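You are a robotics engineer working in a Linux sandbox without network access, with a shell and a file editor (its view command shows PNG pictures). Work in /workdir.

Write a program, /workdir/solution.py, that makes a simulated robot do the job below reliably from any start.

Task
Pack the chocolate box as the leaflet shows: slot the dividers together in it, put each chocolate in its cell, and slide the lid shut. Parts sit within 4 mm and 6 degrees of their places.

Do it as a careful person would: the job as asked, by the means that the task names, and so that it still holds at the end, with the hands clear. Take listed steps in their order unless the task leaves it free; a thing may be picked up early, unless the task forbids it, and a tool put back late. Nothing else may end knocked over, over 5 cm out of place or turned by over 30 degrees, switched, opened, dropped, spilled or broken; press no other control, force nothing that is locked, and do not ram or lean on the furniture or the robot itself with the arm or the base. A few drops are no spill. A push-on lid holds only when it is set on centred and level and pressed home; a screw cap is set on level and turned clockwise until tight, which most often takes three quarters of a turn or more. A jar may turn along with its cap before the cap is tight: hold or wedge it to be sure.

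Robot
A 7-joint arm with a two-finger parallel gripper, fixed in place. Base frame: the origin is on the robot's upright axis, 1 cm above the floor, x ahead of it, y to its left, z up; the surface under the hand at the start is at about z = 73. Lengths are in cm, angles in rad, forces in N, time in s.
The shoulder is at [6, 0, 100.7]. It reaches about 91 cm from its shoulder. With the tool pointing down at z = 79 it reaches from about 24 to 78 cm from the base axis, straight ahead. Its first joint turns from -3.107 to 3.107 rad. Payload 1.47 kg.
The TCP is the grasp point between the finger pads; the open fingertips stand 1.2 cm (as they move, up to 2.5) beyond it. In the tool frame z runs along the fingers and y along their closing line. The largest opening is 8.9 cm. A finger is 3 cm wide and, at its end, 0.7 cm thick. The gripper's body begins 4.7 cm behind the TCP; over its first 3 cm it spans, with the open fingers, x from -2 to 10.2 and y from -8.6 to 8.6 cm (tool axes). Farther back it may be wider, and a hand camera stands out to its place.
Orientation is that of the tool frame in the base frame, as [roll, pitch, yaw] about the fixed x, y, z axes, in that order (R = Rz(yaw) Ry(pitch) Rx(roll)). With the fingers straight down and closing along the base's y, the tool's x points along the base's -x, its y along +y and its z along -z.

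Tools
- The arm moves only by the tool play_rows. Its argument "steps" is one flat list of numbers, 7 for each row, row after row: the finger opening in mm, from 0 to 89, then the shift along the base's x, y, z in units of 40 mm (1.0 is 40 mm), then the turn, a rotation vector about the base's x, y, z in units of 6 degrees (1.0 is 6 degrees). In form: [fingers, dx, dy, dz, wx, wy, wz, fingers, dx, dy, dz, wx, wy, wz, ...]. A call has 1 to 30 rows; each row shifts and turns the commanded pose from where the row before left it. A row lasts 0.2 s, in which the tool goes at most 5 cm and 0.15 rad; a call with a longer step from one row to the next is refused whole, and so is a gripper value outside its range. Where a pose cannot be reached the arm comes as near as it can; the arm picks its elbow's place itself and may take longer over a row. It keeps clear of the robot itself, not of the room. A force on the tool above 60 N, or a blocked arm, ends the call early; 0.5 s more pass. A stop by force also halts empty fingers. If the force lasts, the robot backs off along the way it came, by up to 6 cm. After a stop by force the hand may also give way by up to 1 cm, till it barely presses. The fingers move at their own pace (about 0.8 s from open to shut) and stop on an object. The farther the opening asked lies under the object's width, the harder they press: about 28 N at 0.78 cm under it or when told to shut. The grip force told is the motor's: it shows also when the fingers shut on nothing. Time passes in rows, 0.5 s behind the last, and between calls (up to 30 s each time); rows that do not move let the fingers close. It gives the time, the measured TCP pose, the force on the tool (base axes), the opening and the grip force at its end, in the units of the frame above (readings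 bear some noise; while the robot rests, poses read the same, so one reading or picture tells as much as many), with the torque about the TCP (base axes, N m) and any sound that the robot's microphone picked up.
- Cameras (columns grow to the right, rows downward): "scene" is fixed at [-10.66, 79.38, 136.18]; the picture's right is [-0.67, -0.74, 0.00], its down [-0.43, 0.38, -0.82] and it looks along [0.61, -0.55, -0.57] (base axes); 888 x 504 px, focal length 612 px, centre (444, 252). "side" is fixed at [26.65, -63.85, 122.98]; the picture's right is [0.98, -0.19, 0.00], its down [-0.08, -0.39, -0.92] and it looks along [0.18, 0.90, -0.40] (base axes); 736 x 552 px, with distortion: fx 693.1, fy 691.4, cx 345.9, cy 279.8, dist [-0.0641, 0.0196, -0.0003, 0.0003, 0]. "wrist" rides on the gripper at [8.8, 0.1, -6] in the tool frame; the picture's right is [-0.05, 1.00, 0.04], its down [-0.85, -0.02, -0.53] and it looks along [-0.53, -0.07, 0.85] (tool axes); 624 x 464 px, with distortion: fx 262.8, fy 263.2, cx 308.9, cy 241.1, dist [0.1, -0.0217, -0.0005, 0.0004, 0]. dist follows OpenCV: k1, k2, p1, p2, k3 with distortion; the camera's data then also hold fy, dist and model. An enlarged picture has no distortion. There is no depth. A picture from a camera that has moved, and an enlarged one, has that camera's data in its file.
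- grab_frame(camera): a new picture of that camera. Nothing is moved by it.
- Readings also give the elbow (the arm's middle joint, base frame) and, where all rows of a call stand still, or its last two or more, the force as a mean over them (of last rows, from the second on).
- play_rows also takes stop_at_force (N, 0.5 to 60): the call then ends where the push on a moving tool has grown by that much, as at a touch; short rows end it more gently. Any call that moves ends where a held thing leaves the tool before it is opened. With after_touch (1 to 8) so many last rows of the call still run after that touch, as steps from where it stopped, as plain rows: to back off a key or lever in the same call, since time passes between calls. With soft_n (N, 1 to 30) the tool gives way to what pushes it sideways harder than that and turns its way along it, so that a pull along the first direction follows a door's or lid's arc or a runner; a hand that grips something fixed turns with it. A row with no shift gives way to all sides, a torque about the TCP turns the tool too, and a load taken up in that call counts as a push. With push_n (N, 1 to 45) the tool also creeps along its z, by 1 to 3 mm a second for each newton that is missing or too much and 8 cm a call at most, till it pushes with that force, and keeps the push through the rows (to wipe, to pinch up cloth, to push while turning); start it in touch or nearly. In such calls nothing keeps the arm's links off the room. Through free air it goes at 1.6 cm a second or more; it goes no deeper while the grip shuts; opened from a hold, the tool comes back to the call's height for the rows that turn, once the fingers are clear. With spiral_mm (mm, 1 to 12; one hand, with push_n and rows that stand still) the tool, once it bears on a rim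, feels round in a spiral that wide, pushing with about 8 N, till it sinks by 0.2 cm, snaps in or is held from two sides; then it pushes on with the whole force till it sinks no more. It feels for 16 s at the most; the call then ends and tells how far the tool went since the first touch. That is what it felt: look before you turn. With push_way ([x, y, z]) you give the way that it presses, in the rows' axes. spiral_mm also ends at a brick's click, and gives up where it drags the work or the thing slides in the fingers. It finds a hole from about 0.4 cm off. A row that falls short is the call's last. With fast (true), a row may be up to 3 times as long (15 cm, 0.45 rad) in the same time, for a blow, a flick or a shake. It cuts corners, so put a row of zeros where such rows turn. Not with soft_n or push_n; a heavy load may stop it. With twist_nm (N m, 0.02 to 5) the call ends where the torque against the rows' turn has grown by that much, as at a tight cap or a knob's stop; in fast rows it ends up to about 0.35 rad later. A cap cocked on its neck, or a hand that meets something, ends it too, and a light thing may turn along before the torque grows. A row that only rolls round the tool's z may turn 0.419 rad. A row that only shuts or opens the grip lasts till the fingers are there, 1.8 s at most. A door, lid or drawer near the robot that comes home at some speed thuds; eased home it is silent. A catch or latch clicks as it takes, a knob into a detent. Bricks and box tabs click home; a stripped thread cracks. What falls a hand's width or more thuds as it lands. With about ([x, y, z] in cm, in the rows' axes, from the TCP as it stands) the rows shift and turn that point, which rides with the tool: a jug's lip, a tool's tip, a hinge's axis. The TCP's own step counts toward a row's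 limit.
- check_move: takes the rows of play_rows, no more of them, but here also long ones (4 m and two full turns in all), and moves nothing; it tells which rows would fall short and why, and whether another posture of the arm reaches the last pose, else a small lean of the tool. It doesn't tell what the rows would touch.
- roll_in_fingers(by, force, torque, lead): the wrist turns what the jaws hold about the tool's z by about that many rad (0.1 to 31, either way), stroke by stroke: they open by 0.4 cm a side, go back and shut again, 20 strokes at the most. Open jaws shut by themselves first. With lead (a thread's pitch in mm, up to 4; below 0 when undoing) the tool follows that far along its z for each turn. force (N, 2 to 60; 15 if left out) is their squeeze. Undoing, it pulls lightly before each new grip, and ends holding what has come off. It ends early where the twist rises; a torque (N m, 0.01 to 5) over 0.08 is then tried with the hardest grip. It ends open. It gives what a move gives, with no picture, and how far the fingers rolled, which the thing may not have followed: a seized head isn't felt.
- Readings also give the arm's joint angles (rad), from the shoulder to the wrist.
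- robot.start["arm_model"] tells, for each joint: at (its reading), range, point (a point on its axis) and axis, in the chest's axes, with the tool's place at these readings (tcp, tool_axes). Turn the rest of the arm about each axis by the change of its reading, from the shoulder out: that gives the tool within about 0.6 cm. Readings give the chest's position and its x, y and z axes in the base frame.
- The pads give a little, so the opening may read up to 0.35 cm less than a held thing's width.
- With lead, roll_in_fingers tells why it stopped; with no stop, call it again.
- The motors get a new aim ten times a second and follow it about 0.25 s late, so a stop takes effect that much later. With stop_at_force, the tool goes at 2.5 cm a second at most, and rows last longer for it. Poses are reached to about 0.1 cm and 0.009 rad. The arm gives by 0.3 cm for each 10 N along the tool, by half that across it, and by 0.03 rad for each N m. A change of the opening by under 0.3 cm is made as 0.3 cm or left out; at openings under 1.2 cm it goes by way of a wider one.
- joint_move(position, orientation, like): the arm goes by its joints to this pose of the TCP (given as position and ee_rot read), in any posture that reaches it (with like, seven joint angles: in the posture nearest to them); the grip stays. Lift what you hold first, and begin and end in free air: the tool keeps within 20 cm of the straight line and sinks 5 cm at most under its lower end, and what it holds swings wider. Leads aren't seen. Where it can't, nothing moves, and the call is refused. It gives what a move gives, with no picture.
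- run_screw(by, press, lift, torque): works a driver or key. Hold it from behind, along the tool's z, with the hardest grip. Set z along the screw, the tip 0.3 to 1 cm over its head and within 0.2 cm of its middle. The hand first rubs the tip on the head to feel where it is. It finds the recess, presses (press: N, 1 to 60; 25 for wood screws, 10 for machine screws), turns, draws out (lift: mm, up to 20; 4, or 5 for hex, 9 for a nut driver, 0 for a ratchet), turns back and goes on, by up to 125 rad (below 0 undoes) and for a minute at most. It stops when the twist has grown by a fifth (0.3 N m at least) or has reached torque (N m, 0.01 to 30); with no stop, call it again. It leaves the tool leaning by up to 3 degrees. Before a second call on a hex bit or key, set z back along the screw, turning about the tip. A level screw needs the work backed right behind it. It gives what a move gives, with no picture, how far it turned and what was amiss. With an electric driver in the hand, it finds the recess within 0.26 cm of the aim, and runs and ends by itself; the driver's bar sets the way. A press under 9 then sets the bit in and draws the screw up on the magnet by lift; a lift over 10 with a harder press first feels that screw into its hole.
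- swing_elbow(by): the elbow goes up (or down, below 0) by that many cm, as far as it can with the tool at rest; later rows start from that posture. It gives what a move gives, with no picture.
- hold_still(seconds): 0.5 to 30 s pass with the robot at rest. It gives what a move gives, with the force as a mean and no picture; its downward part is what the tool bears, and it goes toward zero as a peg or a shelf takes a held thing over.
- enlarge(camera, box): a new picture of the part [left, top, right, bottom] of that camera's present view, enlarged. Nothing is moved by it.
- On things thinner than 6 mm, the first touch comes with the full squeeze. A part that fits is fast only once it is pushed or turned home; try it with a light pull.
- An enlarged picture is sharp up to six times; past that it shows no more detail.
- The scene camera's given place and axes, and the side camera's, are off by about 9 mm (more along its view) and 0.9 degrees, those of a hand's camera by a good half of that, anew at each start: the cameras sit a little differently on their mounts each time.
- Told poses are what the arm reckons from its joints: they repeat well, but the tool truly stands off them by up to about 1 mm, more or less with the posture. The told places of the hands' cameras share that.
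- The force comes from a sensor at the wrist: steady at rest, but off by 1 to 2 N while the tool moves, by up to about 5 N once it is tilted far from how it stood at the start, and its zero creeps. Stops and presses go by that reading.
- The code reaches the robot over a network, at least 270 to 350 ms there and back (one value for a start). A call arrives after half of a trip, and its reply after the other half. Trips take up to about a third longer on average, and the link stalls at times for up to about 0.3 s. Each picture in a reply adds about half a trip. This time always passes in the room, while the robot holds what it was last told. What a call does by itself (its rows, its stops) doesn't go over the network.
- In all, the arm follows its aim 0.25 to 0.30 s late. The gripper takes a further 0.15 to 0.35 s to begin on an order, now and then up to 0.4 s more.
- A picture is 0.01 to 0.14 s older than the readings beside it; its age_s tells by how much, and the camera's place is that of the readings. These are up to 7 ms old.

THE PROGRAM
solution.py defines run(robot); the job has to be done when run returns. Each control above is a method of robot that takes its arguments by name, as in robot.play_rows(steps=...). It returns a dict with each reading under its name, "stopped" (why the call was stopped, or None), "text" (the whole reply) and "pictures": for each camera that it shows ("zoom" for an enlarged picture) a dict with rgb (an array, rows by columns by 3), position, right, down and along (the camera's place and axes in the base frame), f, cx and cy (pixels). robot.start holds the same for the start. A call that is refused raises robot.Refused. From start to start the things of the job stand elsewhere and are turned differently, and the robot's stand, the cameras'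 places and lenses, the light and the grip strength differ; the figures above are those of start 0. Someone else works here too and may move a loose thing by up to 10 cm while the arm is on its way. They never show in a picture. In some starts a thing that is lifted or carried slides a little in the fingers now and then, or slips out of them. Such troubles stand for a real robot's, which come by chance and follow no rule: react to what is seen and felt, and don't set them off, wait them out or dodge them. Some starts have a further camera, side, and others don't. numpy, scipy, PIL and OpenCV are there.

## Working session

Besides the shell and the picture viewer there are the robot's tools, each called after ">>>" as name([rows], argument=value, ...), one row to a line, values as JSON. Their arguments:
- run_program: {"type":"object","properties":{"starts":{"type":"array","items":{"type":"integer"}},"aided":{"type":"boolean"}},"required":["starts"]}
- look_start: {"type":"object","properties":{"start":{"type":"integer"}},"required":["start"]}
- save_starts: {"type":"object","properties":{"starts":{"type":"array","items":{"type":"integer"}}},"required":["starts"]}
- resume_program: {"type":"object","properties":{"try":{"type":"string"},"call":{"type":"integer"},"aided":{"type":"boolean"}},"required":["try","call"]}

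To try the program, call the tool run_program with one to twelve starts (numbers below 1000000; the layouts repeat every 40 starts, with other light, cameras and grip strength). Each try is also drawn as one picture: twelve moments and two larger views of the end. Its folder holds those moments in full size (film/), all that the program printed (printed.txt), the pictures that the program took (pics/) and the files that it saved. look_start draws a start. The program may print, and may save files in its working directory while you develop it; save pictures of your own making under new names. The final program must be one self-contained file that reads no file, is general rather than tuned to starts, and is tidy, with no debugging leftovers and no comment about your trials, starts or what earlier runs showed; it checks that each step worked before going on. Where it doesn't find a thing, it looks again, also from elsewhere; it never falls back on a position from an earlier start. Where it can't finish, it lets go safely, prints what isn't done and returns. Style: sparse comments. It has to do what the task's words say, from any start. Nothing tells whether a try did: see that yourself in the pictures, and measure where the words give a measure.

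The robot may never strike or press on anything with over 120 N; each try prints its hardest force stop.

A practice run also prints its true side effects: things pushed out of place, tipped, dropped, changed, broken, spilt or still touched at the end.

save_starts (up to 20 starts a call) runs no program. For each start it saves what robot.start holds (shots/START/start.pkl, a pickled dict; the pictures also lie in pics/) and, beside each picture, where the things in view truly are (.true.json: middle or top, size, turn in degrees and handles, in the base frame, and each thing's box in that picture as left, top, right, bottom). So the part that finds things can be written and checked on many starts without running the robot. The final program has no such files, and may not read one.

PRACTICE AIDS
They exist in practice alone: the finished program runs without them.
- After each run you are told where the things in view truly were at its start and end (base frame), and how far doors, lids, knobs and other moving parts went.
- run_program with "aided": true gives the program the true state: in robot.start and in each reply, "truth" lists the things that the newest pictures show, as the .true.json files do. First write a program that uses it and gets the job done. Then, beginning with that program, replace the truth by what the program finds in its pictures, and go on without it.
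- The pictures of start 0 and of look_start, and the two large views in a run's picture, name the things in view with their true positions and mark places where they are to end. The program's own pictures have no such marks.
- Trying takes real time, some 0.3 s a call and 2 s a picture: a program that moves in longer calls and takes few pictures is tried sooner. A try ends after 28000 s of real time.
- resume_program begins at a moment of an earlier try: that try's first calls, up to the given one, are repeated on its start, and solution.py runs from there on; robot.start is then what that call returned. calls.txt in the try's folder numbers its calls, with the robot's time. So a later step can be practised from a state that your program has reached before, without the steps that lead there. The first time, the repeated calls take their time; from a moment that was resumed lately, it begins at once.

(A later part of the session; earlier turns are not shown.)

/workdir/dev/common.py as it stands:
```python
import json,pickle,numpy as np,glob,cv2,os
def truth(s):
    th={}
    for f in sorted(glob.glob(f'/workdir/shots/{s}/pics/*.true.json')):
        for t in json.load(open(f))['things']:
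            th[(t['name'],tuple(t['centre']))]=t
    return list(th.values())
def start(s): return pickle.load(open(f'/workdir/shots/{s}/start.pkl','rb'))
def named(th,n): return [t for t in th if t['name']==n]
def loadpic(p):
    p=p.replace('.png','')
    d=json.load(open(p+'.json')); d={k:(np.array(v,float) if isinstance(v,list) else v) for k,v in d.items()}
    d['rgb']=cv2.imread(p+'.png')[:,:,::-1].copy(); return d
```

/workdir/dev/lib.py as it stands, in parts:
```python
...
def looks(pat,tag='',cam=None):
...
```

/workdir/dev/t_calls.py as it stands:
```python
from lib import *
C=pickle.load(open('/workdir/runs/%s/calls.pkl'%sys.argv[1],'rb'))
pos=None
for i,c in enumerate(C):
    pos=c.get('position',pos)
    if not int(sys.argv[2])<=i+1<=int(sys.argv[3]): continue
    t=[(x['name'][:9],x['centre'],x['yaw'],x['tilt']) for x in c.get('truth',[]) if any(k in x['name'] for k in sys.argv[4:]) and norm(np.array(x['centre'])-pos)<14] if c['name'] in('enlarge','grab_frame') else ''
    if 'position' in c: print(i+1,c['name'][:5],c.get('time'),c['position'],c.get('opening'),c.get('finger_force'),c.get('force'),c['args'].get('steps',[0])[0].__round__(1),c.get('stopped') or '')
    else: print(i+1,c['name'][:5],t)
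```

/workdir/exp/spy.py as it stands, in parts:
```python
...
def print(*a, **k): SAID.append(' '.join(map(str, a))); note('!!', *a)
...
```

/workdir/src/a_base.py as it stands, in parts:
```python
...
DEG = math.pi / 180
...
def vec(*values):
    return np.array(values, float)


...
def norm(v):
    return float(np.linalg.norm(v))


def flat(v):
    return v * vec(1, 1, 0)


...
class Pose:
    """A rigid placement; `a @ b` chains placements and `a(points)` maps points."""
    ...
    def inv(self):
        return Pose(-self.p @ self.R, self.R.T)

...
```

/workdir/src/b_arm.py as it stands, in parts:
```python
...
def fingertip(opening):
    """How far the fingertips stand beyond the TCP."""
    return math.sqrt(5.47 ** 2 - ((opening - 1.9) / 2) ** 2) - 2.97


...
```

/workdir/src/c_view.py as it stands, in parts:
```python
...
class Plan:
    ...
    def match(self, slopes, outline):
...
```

>>> run_program(starts=[40,41,43,44,46,47,48,49,50,51,52,53], aided=true)

```text
start 40: the program ran to its end; ended at 782 s after 423 calls; force stops 0; side effects: none; picture: runs/038_start40/film.png
truly, at the start (base frame, cm): chocolate box middle [47.6, 33.3, 75.4], turned 92.0 degrees; long divider middle [27.9, 48.8, 75.0], turned 26.0 degrees; short divider middle [27.7, 46.5, 75.0], turned -147.0 degrees; short divider middle [29.8, 43.3, 75.0], turned -147.0 degrees; short divider middle [31.8, 40.1, 75.0], turned -147.0 degrees; dark chocolate truffle middle [46.1, 3.8, 74.9], turned 101.0 degrees; gold foil praline middle [49.3, 0.5, 75.1], turned -51.0 degrees; white chocolate praline middle [52.4, -5.0, 74.7], turned -31.0 degrees; red foil praline middle [52.6, 4.4, 74.8], turned 17.0 degrees; white chocolate praline middle [57.8, -9.4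, 74.7], turned 179.0 degrees; red foil praline middle [62.0, -6.0, 74.8], turned -158.0 degrees; dark chocolate truffle middle [50.7, 8.0, 74.9], turned -112.0 degrees; gold foil praline middle [59.4, -2.1, 75.1], turned -102.0 degrees; sliding lid middle [69.9, 14.8, 75.0], turned 11.0 degrees; divider block middle [28.7, 44.9, 73.8], turned -57.0 degrees
truly, at the end (base frame, cm): chocolate box middle [49.3, 31.3, 75.4], turned 123.0 degrees; long divider middle [49.3, 31.3, 74.9], turned 122.0 degrees; short divider middle [49.3, 31.3, 74.9], turned -147.0 degrees; short divider middle [46.8, 35.2, 74.9], turned -147.0 degrees; short divider middle [51.8, 27.4, 74.9], turned -147.0 degrees; dark chocolate truffle middle [50.0, 34.6, 74.8], turned 136.0 degrees; gold foil praline middle [47.5, 38.4, 75.0], turned -49.0 degrees; white chocolate praline middle [54.9, 26.8, 74.6], turned -48.0 degrees; red foil praline middle [52.4, 30.7, 74.7], turned 48.0 degrees; white chocolate praline middle [46.1, 32.1, 74.6], turned -140.0 degrees; red foil praline middle [43.6, 35.7, 74.7], turned -170.0 degrees; dark chocolate truffle middle [50.9, 24.3, 74.8], turned -105.0 degrees; gold foil praline middle [48.4, 28.2, 75.0], turned -74.0 degrees; sliding lid middle [49.1, 31.6, 77.7], turned 123.0 degrees; divider block middle [28.7, 45.0, 73.8], turned -57.0 degrees; chocolate box leaflet middle [65.7, 56.0, 85.3], turned -68.0 degrees
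0 troubles; The box is packed and its lid is shut.

start 41: the program ran to its end; ended at 808 s after 445 calls; force stops 0; side effects: none; picture: runs/038_start41/film.png
truly, at the start (base frame, cm): chocolate box middle [50.6, 44.2, 75.8], turned 20.0 degrees; long divider middle [23.2, 67.3, 75.4], turned 39.0 degrees; short divider middle [25.6, 62.1, 75.4], turned -157.0 degrees; short divider middle [27.5, 57.3, 75.4], turned -152.0 degrees; short divider middle [27.3, 53.5, 75.4], turned -161.0 degrees; dark chocolate truffle middle [65.3, 13.4, 75.3], turned 28.0 degrees; gold foil praline middle [61.7, 18.6, 75.5], turned 67.0 degrees; white chocolate praline middle [58.3, 10.8, 75.1], turned -162.0 degrees; red foil praline middle [56.9, 14.7, 75.2], turned 118.0 degrees; white chocolate praline middle [66.4, 9.1, 75.1], turned 108.0 degrees; red foil praline middle [56.8, 23.7, 75.2], turned -135.0 degrees; dark chocolate truffle middle [60.9, 4.6, 75.3], turned 105.0 degrees; gold foil praline middle [53.7, 17.7, 75.5], turned 60.0 degrees; sliding lid middle [73.5, 23.6, 75.7], turned 110.0 degrees; chocolate platter middle [60.0, 13.9, 73.8], turned -51.0 degrees
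truly, at the end (base frame, cm): chocolate box middle [45.3, 50.4, 75.8], turned -51.0 degrees; long divider middle [45.4, 50.4, 75.3], turned -51.0 degrees; short divider middle [45.4, 50.4, 75.3], turned -141.0 degrees; short divider middle [48.2, 47.0, 75.3], turned -141.0 degrees; short divider middle [42.5, 53.9, 75.3], turned -141.0 degrees; dark chocolate truffle middle [42.9, 57.0, 75.2], turned 92.0 degrees; gold foil praline middle [45.7, 53.5, 75.4], turned 88.0 degrees; white chocolate praline middle [39.5, 54.1, 75.0], turned 166.0 degrees; red foil praline middle [42.2, 50.6, 75.1], turned -157.0 degrees; white chocolate praline middle [48.6, 49.9, 75.0], turned -175.0 degrees; red foil praline middle [51.3, 46.6, 75.1], turned -173.0 degrees; dark chocolate truffle middle [45.0, 47.3, 75.2], turned 155.0 degrees; gold foil praline middle [47.7, 43.8, 75.4], turned 40.0 degrees; sliding lid middle [45.6, 50.1, 78.0], turned -51.0 degrees; divider block middle [26.3, 60.4, 74.2], turned -67.0 degrees; chocolate box leaflet middle [73.6, 60.3, 87.8], turned -42.0 degrees
0 troubles; The box is packed and its lid is shut.

start 43: the program ran to its end; ended at 827 s after 468 calls; force stops 0; side effects: none; picture: runs/038_start43/film.png
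truly, at the start (base frame, cm): chocolate box middle [36.4, 55.0, 75.2], turned -125.0 degrees; long divider middle [15.1, 70.7, 74.4], turned 34.0 degrees; short divider middle [21.4, 68.9, 74.9], turned -143.0 degrees; short divider middle [24.3, 65.2, 74.9], turned -144.0 degrees; short divider middle [24.6, 62.6, 74.9], turned -142.0 degrees; dark chocolate truffle middle [43.0, 29.0, 74.9], turned 148.0 degrees; gold foil praline middle [35.2, 34.5, 75.0], turned 59.0 degrees; white chocolate praline middle [39.7, 32.1, 74.6], turned 180.0 degrees; red foil praline middle [48.1, 23.2, 74.7], turned -14.0 degrees; white chocolate praline middle [49.0, 32.2, 74.6], turned -116.0 degrees; red foil praline middle [52.2, 28.8, 74.7], turned 100.0 degrees; dark chocolate truffle middle [45.3, 35.6, 74.9], turned -49.0 degrees; gold foil praline middle [38.7, 38.1, 75.0], turned -15.0 degrees; sliding lid middle [64.6, 35.3, 75.0], turned -37.0 degrees; divider block middle [23.3, 66.6, 73.7], turned -54.0 degrees
truly, at the end (base frame, cm): chocolate box middle [38.7, 58.4, 75.2], turned -126.0 degrees; long divider middle [38.7, 58.4, 74.8], turned 54.0 degrees; short divider middle [36.2, 54.8, 74.8], turned 144.0 degrees; short divider middle [41.3, 61.9, 74.8], turned -36.0 degrees; short divider middle [38.7, 58.4, 74.8], turned 144.0 degrees; dark chocolate truffle middle [35.6, 57.9, 74.7], turned 128.0 degrees; gold foil praline middle [33.2, 54.3, 74.9], turned -158.0 degrees; white chocolate praline middle [40.7, 65.1, 74.5], turned -124.0 degrees; red foil praline middle [36.7, 51.9, 74.6], turned 58.0 degrees; white chocolate praline middle [39.4, 55.2, 74.5], turned -139.0 degrees; red foil praline middle [38.2, 61.4, 74.6], turned 39.0 degrees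; dark chocolate truffle middle [44.4, 62.4, 74.7], turned -86.0 degrees; gold foil praline middle [41.8, 58.8, 74.9], turned -99.0 degrees; sliding lid middle [38.5, 58.1, 77.5], turned -126.0 degrees; chocolate platter middle [44.4, 30.8, 73.3], turned -45.0 degrees; divider block middle [23.2, 66.7, 73.7], turned -54.0 degrees
0 troubles; The box is packed and its lid is shut.

start 44: the program ran to its end; ended at 797 s after 426 calls; force stops 0; side effects: none; picture: runs/038_start44/film.png
truly, at the start (base frame, cm): chocolate box middle [39.6, 49.0, 75.5], turned 54.0 degrees; long divider middle [7.6, 60.8, 75.1], turned 40.0 degrees; short divider middle [10.3, 57.9, 75.1], turned -145.0 degrees; short divider middle [11.2, 54.7, 75.1], turned -145.0 degrees; short divider middle [13.6, 53.2, 75.1], turned 37.0 degrees; dark chocolate truffle middle [41.0, 29.4, 75.0], turned -73.0 degrees; gold foil praline middle [47.9, 34.2, 75.2], turned 20.0 degrees; white chocolate praline middle [45.2, 25.8, 74.8], turned -52.0 degrees; red foil praline middle [53.9, 16.3, 74.9], turned -115.0 degrees; white chocolate praline middle [59.9, 22.5, 74.8], turned 52.0 degrees; red foil praline middle [51.1, 31.6, 74.9], turned 104.0 degrees; dark chocolate truffle middle [50.7, 22.0, 75.0], turned 138.0 degrees; gold foil praline middle [55.5, 23.0, 75.2], turned 146.0 degrees; sliding lid middle [65.0, 33.2, 75.1], turned 34.0 degrees; divider block middle [10.2, 57.7, 73.9], turned -53.0 degrees
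truly, at the end (base frame, cm): chocolate box middle [35.9, 51.9, 75.5], turned -36.0 degrees; long divider middle [35.9, 51.9, 75.0], turned -36.0 degrees; short divider middle [32.2, 54.6, 75.0], turned -126.0 degrees; short divider middle [39.6, 49.2, 75.0], turned -126.0 degrees; short divider middle [35.8, 51.9, 75.0], turned 54.0 degrees; dark chocolate truffle middle [36.2, 48.8, 74.9], turned -62.0 degrees; gold foil praline middle [40.2, 45.9, 75.1], turned 27.0 degrees; white chocolate praline middle [39.2, 52.6, 74.7], turned -23.0 degrees; red foil praline middle [42.9, 49.9, 74.8], turned -121.0 degrees; white chocolate praline middle [29.0, 54.0, 74.7], turned 32.0 degrees; red foil praline middle [32.8, 51.4, 74.8], turned 124.0 degrees; dark chocolate truffle middle [31.7, 57.8, 74.9], turned -154.0 degrees; gold foil praline middle [35.4, 55.2, 75.1], turned -174.0 degrees; sliding lid middle [36.2, 51.7, 77.8], turned -36.0 degrees; chocolate platter middle [50.9, 25.1, 73.4], turned -45.0 degrees; chocolate box leaflet middle [54.3, 71.9, 86.1], turned -44.0 degrees
1 troubles; The box is packed and its lid is shut.

start 46: the program ran to its end; ended at 746 s after 393 calls; force stops 0; side effects: none; picture: runs/038_start46/film.png
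truly, at the start (base frame, cm): chocolate box middle [55.8, 27.8, 77.3], turned -60.0 degrees; long divider middle [45.0, 59.7, 77.0], turned 24.0 degrees; short divider middle [43.4, 57.0, 77.0], turned -152.0 degrees; short divider middle [45.2, 53.7, 77.0], turned -152.0 degrees; short divider middle [46.9, 50.4, 77.0], turned -152.0 degrees; dark chocolate truffle middle [64.3, 9.9, 76.9], turned 101.0 degrees; gold foil praline middle [70.6, 6.5, 77.0], turned 114.0 degrees; white chocolate praline middle [71.7, 12.7, 76.6], turned -16.0 degrees; red foil praline middle [67.6, -6.8, 76.7], turned -136.0 degrees; white chocolate praline middle [66.3, 5.1, 76.6], turned 100.0 degrees; red foil praline middle [74.1, -2.5, 76.7], turned -87.0 degrees; dark chocolate truffle middle [65.7, 0.8, 76.9], turned -53.0 degrees; gold foil praline middle [73.3, 2.6, 77.0], turned -45.0 degrees; sliding lid middle [85.0, 13.0, 77.3], turned 96.0 degrees; divider block middle [44.3, 55.4, 75.7], turned -62.0 degrees
truly, at the end (base frame, cm): chocolate box middle [55.5, 28.6, 77.3], turned -59.0 degrees; long divider middle [55.5, 28.6, 76.9], turned -59.0 degrees; short divider middle [55.5, 28.6, 76.9], turned -149.0 degrees; short divider middle [57.9, 24.7, 76.9], turned -149.0 degrees; short divider middle [53.2, 32.5, 76.9], turned -149.0 degrees; dark chocolate truffle middle [54.0, 35.7, 76.8], turned 161.0 degrees; gold foil praline middle [57.0, 21.6, 76.9], turned -178.0 degrees; white chocolate praline middle [58.8, 28.0, 76.5], turned -4.0 degrees; red foil praline middle [61.1, 23.9, 76.6], turned -151.0 degrees; white chocolate praline middle [50.1, 33.2, 76.5], turned 89.0 degrees; red foil praline middle [52.5, 29.3, 76.6], turned -56.0 degrees; dark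 chocolate truffle middle [54.8, 25.5, 76.8], turned -78.0 degrees; gold foil praline middle [56.4, 31.7, 76.9], turned 17.0 degrees; sliding lid middle [55.7, 28.3, 79.6], turned -59.0 degrees; chocolate platter middle [69.2, 3.6, 75.3], turned -77.0 degrees; lid rest middle [78.5, 10.7, 75.6], turned -77.0 degrees
0 troubles; The box is packed and its lid is shut.

start 47: the program ran to its end; ended at 837 s after 420 calls; force stops 0; side effects: none; picture: runs/038_start47/film.png
truly, at the start (base frame, cm): chocolate box middle [33.1, 52.5, 75.2], turned -150.0 degrees; long divider middle [11.3, 72.4, 74.9], turned 38.0 degrees; short divider middle [12.9, 70.4, 74.9], turned -135.0 degrees; short divider middle [13.8, 68.1, 74.9], turned -137.0 degrees; short divider middle [14.1, 65.2, 74.9], turned -135.0 degrees; dark chocolate truffle middle [56.4, 26.3, 74.8], turned 144.0 degrees; gold foil praline middle [53.2, 22.1, 75.0], turned -108.0 degrees; white chocolate praline middle [55.9, 17.9, 74.6], turned 63.0 degrees; red foil praline middle [60.3, 17.2, 74.7], turned -81.0 degrees; white chocolate praline middle [47.7, 31.8, 74.6], turned 146.0 degrees; red foil praline middle [58.8, 23.2, 74.7], turned -118.0 degrees; dark chocolate truffle middle [52.8, 34.1, 74.8], turned 47.0 degrees; gold foil praline middle [63.9, 19.4, 75.0], turned -66.0 degrees; sliding lid middle [70.1, 41.0, 74.9], turned -39.0 degrees; chocolate platter middle [57.0, 24.3, 73.3], turned -53.0 degrees
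truly, at the end (base frame, cm): chocolate box middle [35.1, 53.9, 75.2], turned -149.0 degrees; long divider middle [35.1, 53.9, 74.8], turned 31.0 degrees; short divider middle [38.8, 56.1, 74.8], turned -59.0 degrees; short divider middle [35.1, 54.0, 74.8], turned 121.0 degrees; short divider middle [31.4, 51.8, 74.8], turned 120.0 degrees; dark chocolate truffle middle [41.7, 55.2, 74.7], turned -83.0 degrees; gold foil praline middle [28.5, 52.6, 74.9], turned 42.0 degrees; white chocolate praline middle [39.5, 58.9, 74.5], turned -13.0 degrees; red foil praline middle [35.6, 56.7, 74.6], turned -155.0 degrees; white chocolate praline middle [34.4, 50.9, 74.5], turned 55.0 degrees; red foil praline middle [30.7, 48.7, 74.6], turned -40.0 degrees; dark chocolate truffle middle [32.2, 54.8, 74.7], turned -43.0 degrees; gold foil praline middle [38.1, 53.1, 74.9], turned -112.0 degrees; sliding lid middle [34.8, 53.8, 77.4], turned -149.0 degrees; divider block middle [12.6, 69.4, 73.8], turned -47.0 degrees; chocolate platter middle [57.0, 24.3, 73.3], turned -53.0 degrees
1 troubles; The box is packed and its lid is shut.

start 48: the program ran to its end; ended at 774 s after 419 calls; force stops 0; side effects: none; picture: runs/038_start48/film.png
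truly, at the start (base frame, cm): chocolate box middle [24.9, 54.3, 76.7], turned 21.0 degrees; long divider middle [-2.5, 70.1, 76.3], turned 47.0 degrees; short divider middle [-1.5, 68.2, 76.3], turned -136.0 degrees; short divider middle [0.1, 66.4, 76.3], turned -136.0 degrees; short divider middle [4.3, 61.2, 76.3], turned -133.0 degrees; dark chocolate truffle middle [37.3, 29.9, 76.2], turned 104.0 degrees; gold foil praline middle [49.4, 23.8, 76.4], turned -28.0 degrees; white chocolate praline middle [41.5, 26.5, 76.0], turned 149.0 degrees; red foil praline middle [54.4, 19.2, 76.1], turned -111.0 degrees; white chocolate praline middle [56.6, 22.8, 76.0], turned -174.0 degrees; red foil praline middle [46.5, 30.8, 76.1], turned 107.0 degrees; dark chocolate truffle middle [42.2, 36.8, 76.2], turned 8.0 degrees; gold foil praline middle [53.4, 26.9, 76.4], turned 84.0 degrees; sliding lid middle [59.6, 47.0, 76.5], turned -75.0 degrees; divider block middle [-0.2, 66.9, 75.1], turned -46.0 degrees
truly, at the end (base frame, cm): chocolate box middle [23.9, 54.9, 76.7], turned -19.0 degrees; long divider middle [23.9, 54.9, 76.2], turned -19.0 degrees; short divider middle [19.7, 56.4, 76.2], turned -109.0 degrees; short divider middle [23.9, 54.9, 76.2], turned -109.0 degrees; short divider middle [28.1, 53.5, 76.2], turned -109.0 degrees; dark chocolate truffle middle [25.2, 52.0, 76.1], turned 131.0 degrees; gold foil praline middle [22.6, 57.8, 76.3], turned 11.0 degrees; white chocolate praline middle [26.7, 56.4, 75.9], turned -172.0 degrees; red foil praline middle [31.0, 54.8, 76.0], turned -100.0 degrees; white chocolate praline middle [16.9, 55.0, 75.9], turned 179.0 degrees; red foil praline middle [21.2, 53.5, 76.0], turned 143.0 degrees; dark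 chocolate truffle middle [18.6, 59.2, 76.1], turned 82.0 degrees; gold foil praline middle [29.6, 50.6, 76.3], turned 151.0 degrees; sliding lid middle [24.2, 54.8, 78.9], turned -19.0 degrees; chocolate box leaflet middle [32.8, 76.9, 87.9], turned -31.0 degrees; lid rest middle [55.6, 48.2, 75.0], turned -53.0 degrees
0 troubles; The box is packed and its lid is shut.

start 49: the program ran to its end; ended at 793 s after 435 calls; force stops 0; side effects: none; picture: runs/038_start49/film.png
truly, at the start (base frame, cm): chocolate box middle [47.4, 37.6, 76.7], turned 104.0 degrees; long divider middle [32.9, 59.5, 76.3], turned 13.0 degrees; short divider middle [31.8, 54.9, 76.3], turned -170.0 degrees; short divider middle [32.6, 53.1, 76.3], turned -170.0 degrees; short divider middle [33.2, 49.4, 76.3], turned 10.0 degrees; dark chocolate truffle middle [48.8, 18.4, 76.3], turned 91.0 degrees; gold foil praline middle [54.1, 5.6, 76.4], turned -83.0 degrees; white chocolate praline middle [51.8, 10.8, 76.0], turned -139.0 degrees; red foil praline middle [58.2, 4.9, 76.1], turned -157.0 degrees; white chocolate praline middle [58.4, 16.4, 76.0], turned 48.0 degrees; red foil praline middle [62.4, 3.3, 76.1], turned 91.0 degrees; dark chocolate truffle middle [54.5, 19.3, 76.3], turned -85.0 degrees; gold foil praline middle [61.5, 10.7, 76.4], turned 112.0 degrees; sliding lid middle [66.7, 32.8, 76.6], turned -85.0 degrees; chocolate platter middle [56.1, 11.0, 74.7], turned -64.0 degrees
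truly, at the end (base frame, cm): chocolate box middle [48.5, 36.2, 76.7], turned 124.0 degrees; long divider middle [48.5, 36.3, 76.2], turned 124.0 degrees; short divider middle [51.0, 32.5, 76.2], turned -146.0 degrees; short divider middle [48.5, 36.2, 76.2], turned -146.0 degrees; short divider middle [46.0, 40.0, 76.2], turned 33.0 degrees; dark chocolate truffle middle [49.2, 39.4, 76.1], turned 147.0 degrees; gold foil praline middle [46.7, 43.3, 76.3], turned -1.0 degrees; white chocolate praline middle [54.2, 32.0, 75.9], turned -159.0 degrees; red foil praline middle [51.7, 35.7, 76.0], turned -121.0 degrees; white chocolate praline middle [45.3, 36.8, 75.9], turned 79.0 degrees; red foil praline middle [42.8, 40.7, 76.0], turned 80.0 degrees; dark chocolate truffle middle [50.2, 29.4, 76.1], turned -28.0 degrees; gold foil praline middle [47.8, 33.2, 76.3], turned 134.0 degrees; sliding lid middle [48.3, 36.6, 79.0], turned 124.0 degrees; divider block middle [32.2, 55.0, 75.1], turned -80.0 degrees; lid rest middle [68.9, 32.2, 75.0], turned -54.0 degrees
1 troubles; The box is packed and its lid is shut.

start 50: the program ran to its end; ended at 850 s after 433 calls; force stops 0; side effects: none; picture: runs/038_start50/film.png
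truly, at the start (base frame, cm): chocolate box middle [43.0, 45.2, 75.5], turned -83.0 degrees; long divider middle [16.7, 62.7, 74.6], turned 65.0 degrees; short divider middle [23.7, 60.6, 75.2], turned -86.0 degrees; short divider middle [27.5, 60.9, 75.2], turned -86.0 degrees; short divider middle [29.7, 61.7, 75.2], turned -87.0 degrees; dark chocolate truffle middle [47.6, 17.1, 75.1], turned 53.0 degrees; gold foil praline middle [57.1, 11.9, 75.3], turned -87.0 degrees; white chocolate praline middle [52.2, 13.6, 74.9], turned -174.0 degrees; red foil praline middle [62.0, 7.4, 75.0], turned 82.0 degrees; white chocolate praline middle [53.8, 19.0, 74.9], turned -136.0 degrees; red foil praline middle [64.8, 12.5, 75.0], turned -79.0 degrees; dark chocolate truffle middle [48.9, 22.4, 75.1], turned -119.0 degrees; gold foil praline middle [59.5, 16.6, 75.3], turned -23.0 degrees; sliding lid middle [69.5, 35.9, 75.4], turned -53.0 degrees; chocolate platter middle [55.3, 16.7, 73.5], turned -32.0 degrees; lid rest middle [69.7, 31.9, 73.8], turned -65.0 degrees
truly, at the end (base frame, cm): chocolate box middle [35.8, 66.3, 75.5], turned -71.0 degrees; long divider middle [35.8, 66.3, 75.1], turned 109.0 degrees; short divider middle [37.3, 62.0, 75.1], turned -161.0 degrees; short divider middle [35.8, 66.3, 75.1], turned -161.0 degrees; short divider middle [34.3, 70.6, 75.1], turned -161.0 degrees; dark chocolate truffle middle [35.9, 73.3, 75.0], turned 98.0 degrees; gold foil praline middle [37.4, 69.0, 75.1], turned -88.0 degrees; white chocolate praline middle [39.0, 64.8, 74.7], turned -167.0 degrees; red foil praline middle [32.9, 67.6, 74.8], turned 90.0 degrees; white chocolate praline middle [31.6, 71.8, 74.7], turned -170.0 degrees; red foil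 praline middle [40.3, 60.4, 74.8], turned 59.0 degrees; dark chocolate truffle middle [34.5, 63.2, 75.0], turned -123.0 degrees; gold foil praline middle [35.9, 59.0, 75.1], turned 30.0 degrees; sliding lid middle [35.9, 65.9, 77.9], turned -71.0 degrees; divider block middle [23.5, 60.6, 74.0], turned 11.0 degrees; chocolate box leaflet middle [56.2, 68.1, 85.8], turned -52.0 degrees
2 troubles; The box is packed and its lid is shut.

start 51: the program ran to its end; ended at 603 s after 309 calls; force stops 0; side effects: cb brown1 broken; picture: runs/038_start51/film.png
truly, at the start (base frame, cm): chocolate box middle [51.6, 42.6, 75.8], turned 84.0 degrees; long divider middle [31.5, 61.6, 75.5], turned 17.0 degrees; short divider middle [35.7, 59.5, 75.5], turned -166.0 degrees; short divider middle [34.1, 56.7, 75.5], turned -160.0 degrees; short divider middle [34.3, 54.5, 75.5], turned -154.0 degrees; dark chocolate truffle middle [62.7, 4.0, 75.4], turned -128.0 degrees; gold foil praline middle [68.9, 8.6, 75.5], turned 134.0 degrees; white chocolate praline middle [57.4, 15.5, 75.1], turned -69.0 degrees; red foil praline middle [54.0, 17.9, 75.2], turned 32.0 degrees; white chocolate praline middle [58.7, 9.7, 75.1], turned 34.0 degrees; red foil praline middle [60.0, 19.2, 75.2], turned -155.0 degrees; dark chocolate truffle middle [56.8, 23.7, 75.4], turned -129.0 degrees; gold foil praline middle [63.5, 14.1, 75.5], turned -86.0 degrees; sliding lid middle [77.1, 19.2, 75.8], turned 137.0 degrees
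truly, at the end (base frame, cm): chocolate box middle [51.6, 42.9, 75.8], turned 144.0 degrees; long divider middle [51.6, 42.9, 75.4], turned 144.0 degrees; short divider middle [48.0, 45.6, 75.4], turned -126.0 degrees; short divider middle [55.2, 40.3, 75.4], turned -126.0 degrees; short divider middle [51.6, 42.9, 75.4], turned -126.0 degrees; dark chocolate truffle middle [55.6, 37.1, 75.3], turned -31.0 degrees; gold foil praline middle [47.5, 48.7, 75.4], turned -148.0 degrees; white chocolate praline middle [57.4, 15.5, 75.1], turned -69.0 degrees; red foil praline middle [54.0, 17.9, 75.2], turned 32.0 degrees; white chocolate praline middle [48.5, 42.4, 75.0], turned 75.0 degrees; red foil praline middle [44.9, 45.0, 75.1], turned -169.0 degrees; dark chocolate truffle middle [56.7, 23.7, 75.4], turned -118.0 degrees; gold foil praline middle [52.0, 39.7, 75.4], turned -54.0 degrees; sliding lid middle [77.1, 19.2, 75.8], turned 137.0 degrees; chocolate platter middle [60.5, 14.5, 73.8], turned -58.0 degrees; lid rest middle [77.7, 20.8, 74.2], turned -75.0 degrees
2 troubles; Not done from this step on. Chocolate 6 (dark): the part slipped out of the fingers.

start 52: the program ran to its end; ended at 801 s after 354 calls; force stops 0; side effects: none; picture: runs/038_start52/film.png
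truly, at the start (base frame, cm): chocolate box middle [25.8, 52.6, 76.0], turned -154.0 degrees; long divider middle [3.8, 73.1, 75.7], turned 84.0 degrees; short divider middle [8.9, 70.7, 75.7], turned -90.0 degrees; short divider middle [10.9, 70.5, 75.7], turned -86.0 degrees; short divider middle [16.3, 70.7, 75.7], turned -90.0 degrees; dark chocolate truffle middle [38.8, 32.3, 75.6], turned 152.0 degrees; gold foil praline middle [33.7, 41.0, 75.7], turned -23.0 degrees; white chocolate praline middle [34.6, 35.3, 75.3], turned 32.0 degrees; red foil praline middle [40.8, 39.0, 75.4], turned -176.0 degrees; white chocolate praline middle [39.6, 26.7, 75.3], turned 139.0 degrees; red foil praline middle [44.8, 26.7, 75.4], turned -55.0 degrees; dark chocolate truffle middle [38.4, 43.7, 75.6], turned -70.0 degrees; gold foil praline middle [43.2, 31.6, 75.7], turned 31.0 degrees; sliding lid middle [56.3, 41.8, 75.8], turned -54.0 degrees; chocolate platter middle [40.0, 33.9, 74.0], turned -60.0 degrees; lid rest middle [58.1, 38.0, 74.3], turned -81.0 degrees
truly, at the end (base frame, cm): chocolate box middle [26.5, 52.6, 76.0], turned -154.0 degrees; long divider middle [26.5, 52.6, 75.6], turned 26.0 degrees; short divider middle [26.5, 52.6, 75.6], turned -64.0 degrees; short divider middle [9.9, 71.1, 75.1], turned -93.0 degrees; short divider middle [22.5, 50.7, 75.6], turned -64.0 degrees; dark chocolate truffle middle [38.8, 32.3, 75.6], turned 152.0 degrees; gold foil praline middle [33.7, 41.0, 75.7], turned -23.0 degrees; white chocolate praline middle [34.6, 35.3, 75.3], turned 32.0 degrees; red foil praline middle [40.8, 39.0, 75.4], turned -176.0 degrees; white chocolate praline middle [39.6, 26.7, 75.3], turned 139.0 degrees; red foil praline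 middle [44.8, 26.7, 75.4], turned -55.0 degrees; dark chocolate truffle middle [38.4, 43.7, 75.6], turned -70.0 degrees; gold foil praline middle [43.2, 31.6, 75.7], turned 31.0 degrees; sliding lid middle [56.3, 41.8, 75.8], turned -54.0 degrees; chocolate platter middle [40.0, 33.9, 74.0], turned -60.0 degrees; chocolate box leaflet middle [48.2, 77.0, 87.9], turned -24.0 degrees
10 troubles; Not done from this step on. Short divider 3: it did not work after several attempts.

start 53: the program ran to its end; ended at 855 s after 473 calls; force stops 0; side effects: none; picture: runs/038_start53/film.png
truly, at the start (base frame, cm): chocolate box middle [39.0, 36.2, 76.8], turned -149.0 degrees; long divider middle [10.4, 65.2, 76.4], turned 79.0 degrees; short divider middle [16.9, 60.0, 76.4], turned -102.0 degrees; short divider middle [19.5, 62.1, 76.4], turned -95.0 degrees; short divider middle [24.2, 60.0, 76.4], turned -94.0 degrees; dark chocolate truffle middle [68.8, 19.4, 76.3], turned -6.0 degrees; gold foil praline middle [62.0, 20.3, 76.5], turned 13.0 degrees; white chocolate praline middle [50.7, 20.8, 76.1], turned -145.0 degrees; red foil praline middle [56.4, 29.5, 76.2], turned 153.0 degrees; white chocolate praline middle [65.9, 26.6, 76.1], turned -103.0 degrees; red foil praline middle [58.1, 22.8, 76.2], turned -152.0 degrees; dark chocolate truffle middle [49.8, 28.1, 76.3], turned -54.0 degrees; gold foil praline middle [62.1, 29.1, 76.5], turned -99.0 degrees; sliding lid middle [44.8, 11.3, 76.6], turned 149.0 degrees; lid rest middle [43.4, 11.6, 75.1], turned -42.0 degrees; chocolate platter middle [60.0, 25.0, 74.8], turned -5.0 degrees
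truly, at the end (base frame, cm): chocolate box middle [40.5, 38.6, 76.8], turned -168.0 degrees; long divider middle [40.5, 38.6, 76.3], turned 12.0 degrees; short divider middle [40.5, 38.6, 76.3], turned -78.0 degrees; short divider middle [44.9, 39.6, 76.3], turned -78.0 degrees; short divider middle [36.0, 37.7, 76.3], turned -78.0 degrees; dark chocolate truffle middle [47.6, 37.7, 76.2], turned 124.0 degrees; gold foil praline middle [43.4, 36.8, 76.4], turned -67.0 degrees; white chocolate praline middle [38.7, 35.9, 76.0], turned -79.0 degrees; red foil praline middle [34.3, 34.9, 76.1], turned 178.0 degrees; white chocolate praline middle [46.7, 42.2, 76.0], turned -78.0 degrees; red foil praline middle [42.2, 41.4, 76.1], turned -76.0 degrees; dark chocolate truffle middle [37.9, 40.5, 76.2], turned 19.0 degrees; gold foil praline middle [33.4, 39.5, 76.4], turned 36.0 degrees; sliding lid middle [40.1, 38.5, 79.1], turned -168.0 degrees; lid rest middle [43.4, 11.6, 75.1], turned -42.0 degrees; chocolate platter middle [60.0, 25.0, 74.8], turned -5.0 degrees
1 troubles; The box is packed and its lid is shut.
```

```bash
cd /workdir/dev; python judge.py 038 12 | cut -c1-140; tail -14 /workdir/runs/038_start51/notes.txt | cut -c1-150; python t_calls.py 038_start51 298 310 dark | cut -c1-190
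```

```text
038_start40 OK  div 0.08/1 choc 0.20/0 lid 0.07/0
038_start41 OK  div 0.14/0 choc 0.26/0 lid 0.15/0
038_start43 OK  div 0.10/0 choc 0.21/0 lid 0.08/0
     #376 !! lid blocked 0.000 -0.016
     #407 !! lid blocked -0.10 0.03
038_start44 OK  div 0.11/1 choc 0.23/0 lid 0.07/0
     #351 !! The lid: the part slipped out of the fingers.
038_start46 OK  div 0.08/0 choc 0.20/0 lid 0.06/0
     #325 dragged [-11.84 -1.94 -0.000] [0.30 -1.10 0.80] None
038_start47 OK  div 0.12/1 choc 0.29/0 lid 0.07/0
     #44 blocked [0.08 0.08 3.74] [0.60 -0.20 3.20]
     #51 blocked [0.05 0.03 3.83] [0.10 -0.60 0.90]
     #222 !! Chocolate 3 (gold): the chocolate is no longer where it was.
038_start48 OK  div 0.09/0 choc 0.26/0 lid 0.09/0
038_start49 OK  div 0.11/1 choc 0.25/0 lid 0.14/0
     #203 !! Chocolate 2 (white): the chocolate is no longer where it was.
038_start50 OK  div 0.05/0 choc 0.29/0 lid 0.12/0
     #36 !! The long divider: the fallen divider cannot be made out.
     #324 !! Chocolate 8 (white): the chocolate is no longer where it was.
     #412 box searched 1.00 [-4.46 12.74 -0.06]
     #424 box searched 0.98 [-2.09 3.62 -0.07]
038_start51 BAD div 0.10/0 choc 10.00/0 lid 35.20/6
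     #236 !! Chocolate 3 (gold): the part slipped out of the fingers.
     #308 !! Chocolate 6 (dark): the part slipped out of the fingers.
     #309 !! Not done from this step on. Chocolate 6 (dark): the part slipped out of the fingers.
038_start52 BAD div 4.46/0 choc 22.52/0 lid 32.01/80
     #36 !! The long divider: the part slipped out of the fingers.
     #197 !! Short divider 3: the fingers did not get hold of the part.
     #216 !! Short divider 3: the fingers did not get hold of the part.
     #236 !! Short divider 3: the fingers did not get hold of the part.
     #255 !! Short divider 3: the fingers did not get hold of the part.
     #274 !! Short divider 3: the fingers did not get hold of the part.
     #293 !! Short divider 3: the fingers did not get hold of the part.
     #312 !! Short divider 3: the fingers did not get hold of the part.
     #331 !! Short divider 3: the fingers did not get hold of the part.
     #350 !! Short divider 3: the fingers did not get hold of the part.
     #354 !! Not done from this step on. Short divider 3: it did not work after several attempts.
038_start53 OK  div 0.10/0 choc 0.20/0 lid 0.10/0
     #2 !! unwind [2.57 -1.71 -0.46 1.82 -1.58 2.62 -3.06]
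     #62 blocked [0.11 0.09 3.97] [0.90 0.70 1.30]
     #70 blocked [0.10 0.02 4.01] [0.000 0.20 2.00]
     #77 blocked [0.05 0.04 3.99] [0.80 0.80 1.50]
     #84 blocked [0.12 0.06 4.06] [0.70 0.70 0.70]
     #92 blocked [0.08 0.05 4.03] [0.50 0.70 0.10]
     #100 blocked [0.03 0.016 4.13] [0.000 0.60 0.80]
     #100 !! The long divider: the divider does not go between the ribs.
     #112 box searched 1.00 [-5.69 -1.14 0.007]
#278 box 1.00 [-0.08 0.05 -0.011]
#278 Chocolate 4 (dark) 1.00 True [0.015 -0.012 0.000]
#282 sweets 4
#284 hover 0.96 [0.11 -0.02 0.000] 0.000
#287 took 2.53 2.70 8.50 [-0.04 0.03 0.014]
#290 box 0.96 [0.04 -0.04 0.03]
#295 drop [-0.006 -0.003 0.018] None 7.30 0.20 1.50 1.09
#299 box 1.00 [0.03 0.019 -0.009]
#299 Chocolate 5 (gold) 1.00 True [0.06 0.04 0.000]
#303 sweets 3
#306 hover 1.00 [-0.011 0.009 0.000] 0.000
#308 !! Chocolate 6 (dark): the part slipped out of the fingers.
#308 at [56.64 23.72 77.97] 601.10 stopped in row 1: the held thing left the tool; the commanded pose is now the measured one
#309 !! Not done from this step on. Chocolate 6 (dark): the part slipped out of the fingers.
298 play_ 580.9 [44.85, 40.82, 87.98] 3.04 0.0 [0.8, -0.7, 0.5] 30.5 
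299 enlar []
300 play_ 584.5 [51.14, 19.31, 93.95] 8.84 0.0 [0.8, -1.3, 0.6] 89.0 
301 enlar []
302 play_ 587.9 [54.6, 8.21, 93.44] 8.84 0.1 [0.9, 0.5, -0.5] 89.0 
303 enlar []
304 play_ 593.9 [56.63, 23.75, 82.46] 3.52 0.1 [0.7, -1.2, -0.1] 35.0 
305 swing 595.2 [56.64, 23.74, 82.46] 3.52 0.0 [0.4, -1.2, 0.3] 0 
306 enlar [('dark choc', [56.8, 23.7, 75.4], -129.0, 0)]
307 play_ 598.8 [56.68, 23.79, 78.0] 3.52 0.1 [0.7, -0.9, 0.5] 35.0 
308 play_ 601.1 [56.64, 23.72, 77.97] 2.93 1.6 [0.6, -1.5, 0.4] 23.0 stopped in row 1: the held thing left the tool; the commanded pose is now the measured one
309 play_ 603.0 [56.66, 23.74, 84.09] 2.24 0.0 [0.9, -1.0, 0.3] 23.0 stopped in row 5: the held thing left the tool; the commanded pose is now the measured one
```

```bash
cd /workdir/dev; python t_calls.py 038_start51 230 250 gold | cut -c1-170; grep -E '^#2(3[0-9]|4[0-9]|5[0-9]|6[0-9]|7[0-9]) ' /workdir/runs/038_start51/notes.txt | cut -c1-140; ls /workdir/runs/038_start51; tail -5 /workdir/runs/038_start51/calls.txt | cut -c1-300
```

```text
230 enlar []
231 play_ 442.9 [63.29, 14.28, 82.39] 3.48 0.0 [0.2, -1.2, 0.1] 35.0 
232 swing 444.7 [63.26, 14.26, 82.47] 3.48 0.2 [0.8, -1.1, 0.3] 0 
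233 enlar [('gold foil', [68.9, 8.6, 75.5], 134.0, 0), ('gold foil', [63.5, 14.1, 75.5], -86.0, 0)]
234 play_ 446.8 [63.28, 14.24, 82.47] 3.48 0.1 [0.1, -0.9, 0.4] 35.0 
235 play_ 449.4 [63.39, 14.2, 78.0] 3.48 0.1 [0.2, -1.2, 0.2] 35.0 
236 play_ 451.6 [63.5, 14.27, 78.36] 2.29 3.5 [0.4, -1.3, 0.6] 23.0 stopped in row 1: the held thing left the tool; the commanded pose is now the measured one
237 play_ 453.3 [63.5, 14.27, 84.12] 2.4 0.0 [0.1, -0.8, 0.1] 23.0 
238 play_ 456.5 [47.23, 36.01, 87.0] 2.4 0.1 [0.1, 0.2, -0.4] 23.0 
239 enlar []
240 play_ 460.3 [52.54, 17.22, 93.98] 8.89 0.0 [0.3, -1.2, 0.8] 89.0 
241 enlar []
242 play_ 464.5 [55.42, 5.96, 93.45] 8.84 0.0 [0.6, 0.3, -0.7] 89.0 
243 enlar []
244 play_ 470.0 [63.26, 14.38, 82.43] 3.48 0.0 [0.4, -1.4, 0.1] 35.0 
245 enlar [('gold foil', [68.9, 8.6, 75.5], 134.0, 0), ('gold foil', [63.5, 14.2, 75.5], -93.0, 0)]
246 play_ 472.2 [63.38, 14.28, 82.45] 3.48 0.1 [0.5, -1.3, 0.1] 35.0 
247 play_ 475.2 [63.39, 14.4, 77.79] 3.48 0.0 [0.8, -1.0, 0.3] 35.0 
248 play_ 476.9 [63.39, 14.42, 77.83] 2.49 5.1 [0.8, -1.3, 0.5] 23.0 
249 play_ 479.4 [63.38, 14.39, 84.15] 2.49 5.4 [0.6, -1.3, 0.0] 23.0 
250 play_ 483.1 [51.81, 39.88, 84.09] 2.49 5.1 [0.4, -1.2, 0.2] 23.0 
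#230 sweets 6
#233 hover 0.96 [0.018 0.03 0.000] 0.000
#236 !! Chocolate 3 (gold): the part slipped out of the fingers.
#236 at [63.50 14.27 78.36] 451.60 stopped in row 1: the held thing left the tool; the commanded pose is now the measured one
#239 box 1.00 [-0.03 -0.02 0.04]
#239 Chocolate 3 (gold) 0.22 False [-0.64 0.53 0.000]
#243 sweets 6
#245 hover 0.96 [0.05 0.03 0.000] 0.000
#248 took 2.49 2.70 5.10 [0.04 0.09 -0.04]
#251 box 0.96 [0.07 0.020 0.05]
#255 drop [0.015 -0.03 -0.013] None 5.50 0.000 1.70 -0.07
#259 box 1.00 [-0.08 0.009 -0.05]
#259 Chocolate 3 (gold) 1.00 True [-0.012 -0.010 0.000]
#263 sweets 5
#266 hover 1.00 [0.04 -0.04 0.000] 0.000
#268 took 2.53 2.70 8.20 [-0.019 0.05 0.001]
#271 box 0.89 [0.10 -0.06 0.03]
#274 drop [0.04 0.007 0.015] None 8.30 0.30 1.58 -1.02
#278 box 1.00 [-0.08 0.05 -0.011]
#278 Chocolate 4 (dark) 1.00 True [0.015 -0.012 0.000]
calls.pkl
calls.txt
film
film.png
looks.pkl
notes.txt
pics
printed.txt
solution.py
305 595.2 s swing_elbow
306 595.6 s enlarge
307 598.8 s play_rows
308 601.1 s play_rows
309 603.0 s play_rows
```

```bash
cd /workdir/dev; cat > t_x.py <<'E'
from lib import *
import re
rows=[]
for f in sorted(glob.glob('/workdir/runs/028*/notes.txt')+glob.glob('/workdir/runs/03[28]*/notes.txt')):
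    t=None; out=[]
    for l in open(f):
        w=l.split()
        if w[1:2]==['took'] and float(w[3])>2.4 and float(w[3])<2.9: t=w
        m=re.match(r'#\d+ Chocolate (\d) \((\w+)\)',l)
        if m and t: out.append('%s %.2f/%.0f'%(m[2][0],float(t[2])-float(t[3]),float(t[4]))); t=None
    if out: print(f.split('/')[-2],' | '.join(out))
E
python t_x.py
```

```text
028_start21 r -0.09/6 | w -0.13/5 | g -0.17/6 | d -0.17/6 | g -0.09/7 | d -0.09/7 | r -0.09/6 | w -0.13/5
028_start23 r -0.20/7 | w -0.12/9 | g -0.12/7 | d -0.16/8 | g -0.12/8 | d -0.12/8 | r -0.12/9 | w -0.16/7
028_start24 r -0.09/8 | w -0.17/7 | g -0.09/10 | d -0.09/9 | g -0.09/8 | d -0.09/8 | r -0.09/8 | w -0.05/10
028_start25 r -0.12/8 | w -0.12/10 | g -0.12/8 | d -0.07/9 | g -0.12/11 | d -0.12/7 | r -0.18/8 | w -0.07/10
028_start26 r -0.10/7 | w -0.21/6 | g -0.10/8 | d -0.13/8 | g -0.17/6 | d -0.13/8 | r -0.10/8 | w -0.10/8
028_start27 r -0.42/0 | r -0.14/7 | w -0.14/7 | g -0.10/8 | d -0.02/10 | g -0.10/8 | d -0.06/7 | r -0.06/8 | w -0.10/7
028_start28 r -0.14/5 | w -0.23/5 | g -0.20/6 | d -0.20/5 | g -0.14/6 | d -0.14/7 | r -0.23/5 | w -0.14/6
028_start29 r -0.23/6 | w -0.10/7 | g -0.10/5 | d -0.20/6 | g -0.10/6 | d -0.10/6 | r -0.10/6 | w -0.17/6
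028_start30 r -0.18/7 | w -0.04/8 | g -0.08/8 | d -0.08/10 | g -0.08/8 | d -0.08/8 | r -0.15/7 | w -0.15/6
028_start31 r -0.11/8 | w -0.11/9 | g -0.17/7 | d -0.11/8 | g -0.17/8 | d -0.20/8 | r -0.20/8 | w -0.20/8
028_start32 r -0.08/7 | w -0.12/8 | g -0.12/7 | d -0.12/7 | g -0.12/6 | d -0.16/5 | r -0.12/7 | w -0.08/7
028_start33 r -0.10/9 | w -0.10/12 | g -0.08/9 | d -0.15/10 | g -0.20/8 | d -0.15/10 | r -0.15/11 | w -0.10/12
032_start15 r -0.15/7 | w -0.11/9 | g -0.11/8 | d -0.15/7 | g -0.15/8 | d -0.15/10 | r -0.15/9 | w -0.11/8
032_start20 r -0.09/6 | w -0.09/7 | g -0.09/6 | d -0.14/4 | g -0.19/5 | d -0.19/5 | r -0.14/5 | w -0.14/5
032_start25 r -0.07/10 | w -0.12/9 | g -0.12/10 | d -0.12/10 | g -0.12/10 | d -0.14/10 | r -0.18/7 | w -0.07/11
032_start27 r -0.14/8 | w -0.14/6 | g -0.10/8 | d -0.42/0 | d -0.06/10 | g -0.10/8 | d -0.10/8 | r -0.06/8 | w -0.10/7
032_start34 r -0.18/8 | w -0.14/10 | g -0.23/9 | d -0.23/6 | g -0.18/8 | d -0.14/9 | r -0.18/6 | w -0.14/9
032_start37 r -0.09/9 | w -0.09/8 | g -0.05/9 | d -0.09/9 | g -0.09/9 | d -0.13/9 | r -0.17/8 | w -0.05/9
032_start38 r -0.11/7 | w -0.11/7 | g -0.15/6 | d -0.11/6 | g -0.23/5 | d -0.19/4 | r -0.15/5 | w -0.11/6
032_start39 r -0.08/8 | w -0.08/10 | g -0.08/8 | d -0.14/9 | g -0.08/9 | d -0.11/10 | r -0.08/9 | w -0.02/10
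038_start40 r -0.10/9 | w -0.10/10 | g -0.14/8 | d -0.14/9 | g -0.10/10 | d -0.14/9 | r -0.10/10 | w -0.14/10
038_start41 r -0.08/7 | w -0.12/8 | g -0.08/8 | d -0.08/7 | g -0.12/6 | d -0.15/7 | r -0.08/7 | w -0.15/6
038_start43 r -0.12/6 | w -0.12/6 | g -0.06/5 | d -0.06/7 | g -0.12/7 | d -0.06/6 | r -0.18/5 | w -0.12/6
038_start44 r -0.13/6 | w -0.13/7 | g -0.13/6 | d -0.17/5 | g -0.17/5 | d -0.13/6 | r -0.17/5 | w -0.09/7
038_start46 r -0.20/5 | w -0.20/7 | g -0.15/7 | d -0.15/7 | g -0.20/5 | d -0.22/5 | r -0.20/7 | w -0.15/5
038_start47 r -0.16/9 | w -0.16/10 | g -0.12/10 | d -0.16/8 | g -0.12/10 | d -0.12/10 | r -0.12/10 | w -0.12/8
038_start48 r -0.09/6 | w -0.09/5 | g -0.12/7 | d -0.21/4 | g -0.21/6 | d -0.09/5 | r -0.18/6 | w -0.09/6
038_start49 r -0.07/7 | w -0.11/7 | g -0.11/8 | d -0.11/6 | g -0.11/7 | d -0.20/6 | r -0.11/7 | w -0.11/6
038_start50 r -0.07/7 | w -0.07/5 | g -0.10/5 | d -0.15/4 | g -0.15/5 | d -0.10/5 | r -0.10/5 | w -0.07/5
038_start51 r -0.21/6 | w -0.21/8 | g -0.21/5 | d -0.17/8 | g -0.17/8
038_start53 r -0.15/5 | w -0.20/5 | g -0.15/6 | d -0.15/5 | g -0.20/5 | d -0.15/4 | r -0.23/4 | w -0.15/6
```

```bash
cd /workdir/dev; cat > t_cg.py <<'E'
from lib import *
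H=dict(dark=1.3,gold=1.47,white=1.1,red=1.17); rows=[]
for d in sorted(sum([glob.glob('/workdir/runs/%s_*'%p) for p in sys.argv[1:]],[])):
    C=pickle.load(open(d+'/calls.pkl','rb')); K=pickle.load(open(d+'/looks.pkl','rb'))
    for k in K:
        if 'Chocolate.fetch' not in k['tags'][0]: continue
        th=C[k['call']-1]['truth']; s=k['scale']
        j=next((j for j in range(k['call'],min(k['call']+9,len(C))) if C[j]['name']=='play_rows' and len(C[j]['args']['steps'])==7),None)
        if j is None or C[j]['args']['steps'][0]>28: continue
        a=C[j-1]; pose=Pose(a['position'],Rotation.from_euler('xyz',a['ee_rot']).as_matrix()); tip=pose(fingertip(2.8*s)*Z)
        ch=[t for t in th if t['name'].split()[0] in H]
        t=min(ch,key=lambda t:norm(flat(t['centre']-tip))); kind=t['name'].split()[0]
        allc=[u for u in truth(int(d.split('start')[1])%40) if u['name'].split()[0] in H]
        foot=np.mean([u['centre'][2]-H[u['name'].split()[0]]*s for u in allc])
        rows.append((kind,(tip[2]-foot)/s,k['table']+.6*s-foot,pose.tilt/DEG,pose.inv()(vec(*t['centre']))[0],pose.inv()(vec(*t['centre']))[1],C[j]['opening']-2.8*s,C[j]['finger_force'],C[j]['position'][2]-a['position'][2],d.split('/')[-1],j+1))
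for kind in H:
    R=sorted([r for r in rows if r[0]==kind],key=lambda r:-r[1]); print(kind,len(R),np.percentile([r[1] for r in R],(5,50,95)))
    for i,r in enumerate(R):
        if i<5 or r[6]<-.3 or r[6]>.05: print('  #%d h %.2f tableerr %.2f lean %d x %.2f y %.2f dw %.2f F %.1f up %.2f'%(i,*r[1:9]),*r[9:])
print(np.sort([*{r[9]:round(r[2],2) for r in rows}.values()]))
E
python t_cg.py 028 032 038
```

```text
dark 63 [1.085 1.283 1.403]
  #0 h 1.48 tableerr 0.12 lean 0 x 0.06 y 0.15 dw 0.23 F 1.6 up -0.03 038_start51 308
  #1 h 1.43 tableerr 0.06 lean 0 x 0.83 y 0.04 dw -0.21 F 4.1 up 0.03 038_start48 254
  #2 h 1.40 tableerr 0.09 lean 0 x 1.05 y -0.07 dw -0.15 F 4.1 up 0.03 038_start50 246
  #3 h 1.40 tableerr 0.01 lean 0 x 0.07 y 0.06 dw -0.14 F 9.2 up -0.01 038_start40 289
  #4 h 1.40 tableerr 0.12 lean 0 x -0.79 y 0.18 dw -0.17 F 8.2 up 0.02 038_start51 268
  #59 h 1.08 tableerr -0.18 lean 0 x 1.14 y -0.03 dw -0.42 F 0.1 up 0.00 032_start27 227
gold 63 [1.163 1.322 1.485]
  #0 h 1.53 tableerr 0.09 lean 0 x -0.85 y 0.08 dw -0.15 F 5.2 up -0.01 038_start50 267
  #1 h 1.50 tableerr 0.06 lean 0 x -0.09 y -0.13 dw -0.12 F 6.6 up 0.04 038_start48 229
  #2 h 1.49 tableerr 0.12 lean 0 x 1.19 y 0.15 dw -0.17 F 8.5 up 0.02 038_start51 287
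  #3 h 1.49 tableerr 0.09 lean 0 x 0.08 y 0.11 dw -0.10 F 4.9 up -0.02 038_start50 226
  #4 h 1.48 tableerr 0.12 lean 0 x 0.09 y 0.12 dw -0.41 F 3.5 up 0.36 038_start51 236
white 61 [1.323 1.44  1.548]
  #0 h 1.67 tableerr 0.12 lean 0 x 0.07 y 0.24 dw -0.21 F 7.7 up -0.03 038_start51 212
  #1 h 1.58 tableerr 0.01 lean 0 x 0.95 y 0.06 dw -0.14 F 10.5 up 0.01 038_start40 329
  #2 h 1.58 tableerr 0.08 lean 0 x -0.06 y 0.01 dw -0.16 F 10.1 up 0.05 038_start47 202
  #3 h 1.55 tableerr 0.02 lean 0 x -1.06 y -0.10 dw -0.14 F 5.2 up -0.09 032_start20 328
  #4 h 1.55 tableerr 0.09 lean 0 x 0.18 y 0.09 dw -0.07 F 4.9 up 0.01 038_start50 208
red 62 [1.289 1.437 1.578]
  #0 h 1.78 tableerr -0.23 lean 0 x -1.29 y 0.10 dw -0.42 F 0.4 up 0.15 028_start27 168
  #1 h 1.59 tableerr 0.09 lean 0 x 0.02 y 0.06 dw -0.10 F 5.1 up 0.03 038_start50 305
  #2 h 1.58 tableerr 0.08 lean 0 x -1.16 y 0.12 dw -0.16 F 8.9 up 0.03 038_start47 184
  #3 h 1.58 tableerr 0.02 lean 0 x -0.96 y -0.20 dw -0.09 F 5.8 up 0.01 032_start20 176
  #4 h 1.58 tableerr 0.09 lean 0 x -0.88 y 0.02 dw -0.07 F 7.1 up 0.02 038_start50 186
[-0.23 -0.18 -0.13 -0.1  -0.09 -0.08 -0.08 -0.07 -0.07 -0.06 -0.05 -0.05 -0.05 -0.05 -0.04 -0.04 -0.04 -0.02 -0.02 -0.02 -0.01 -0.01 -0.    0.01  0.01  0.02  0.05  0.06
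  0.08  0.09  0.12]
```

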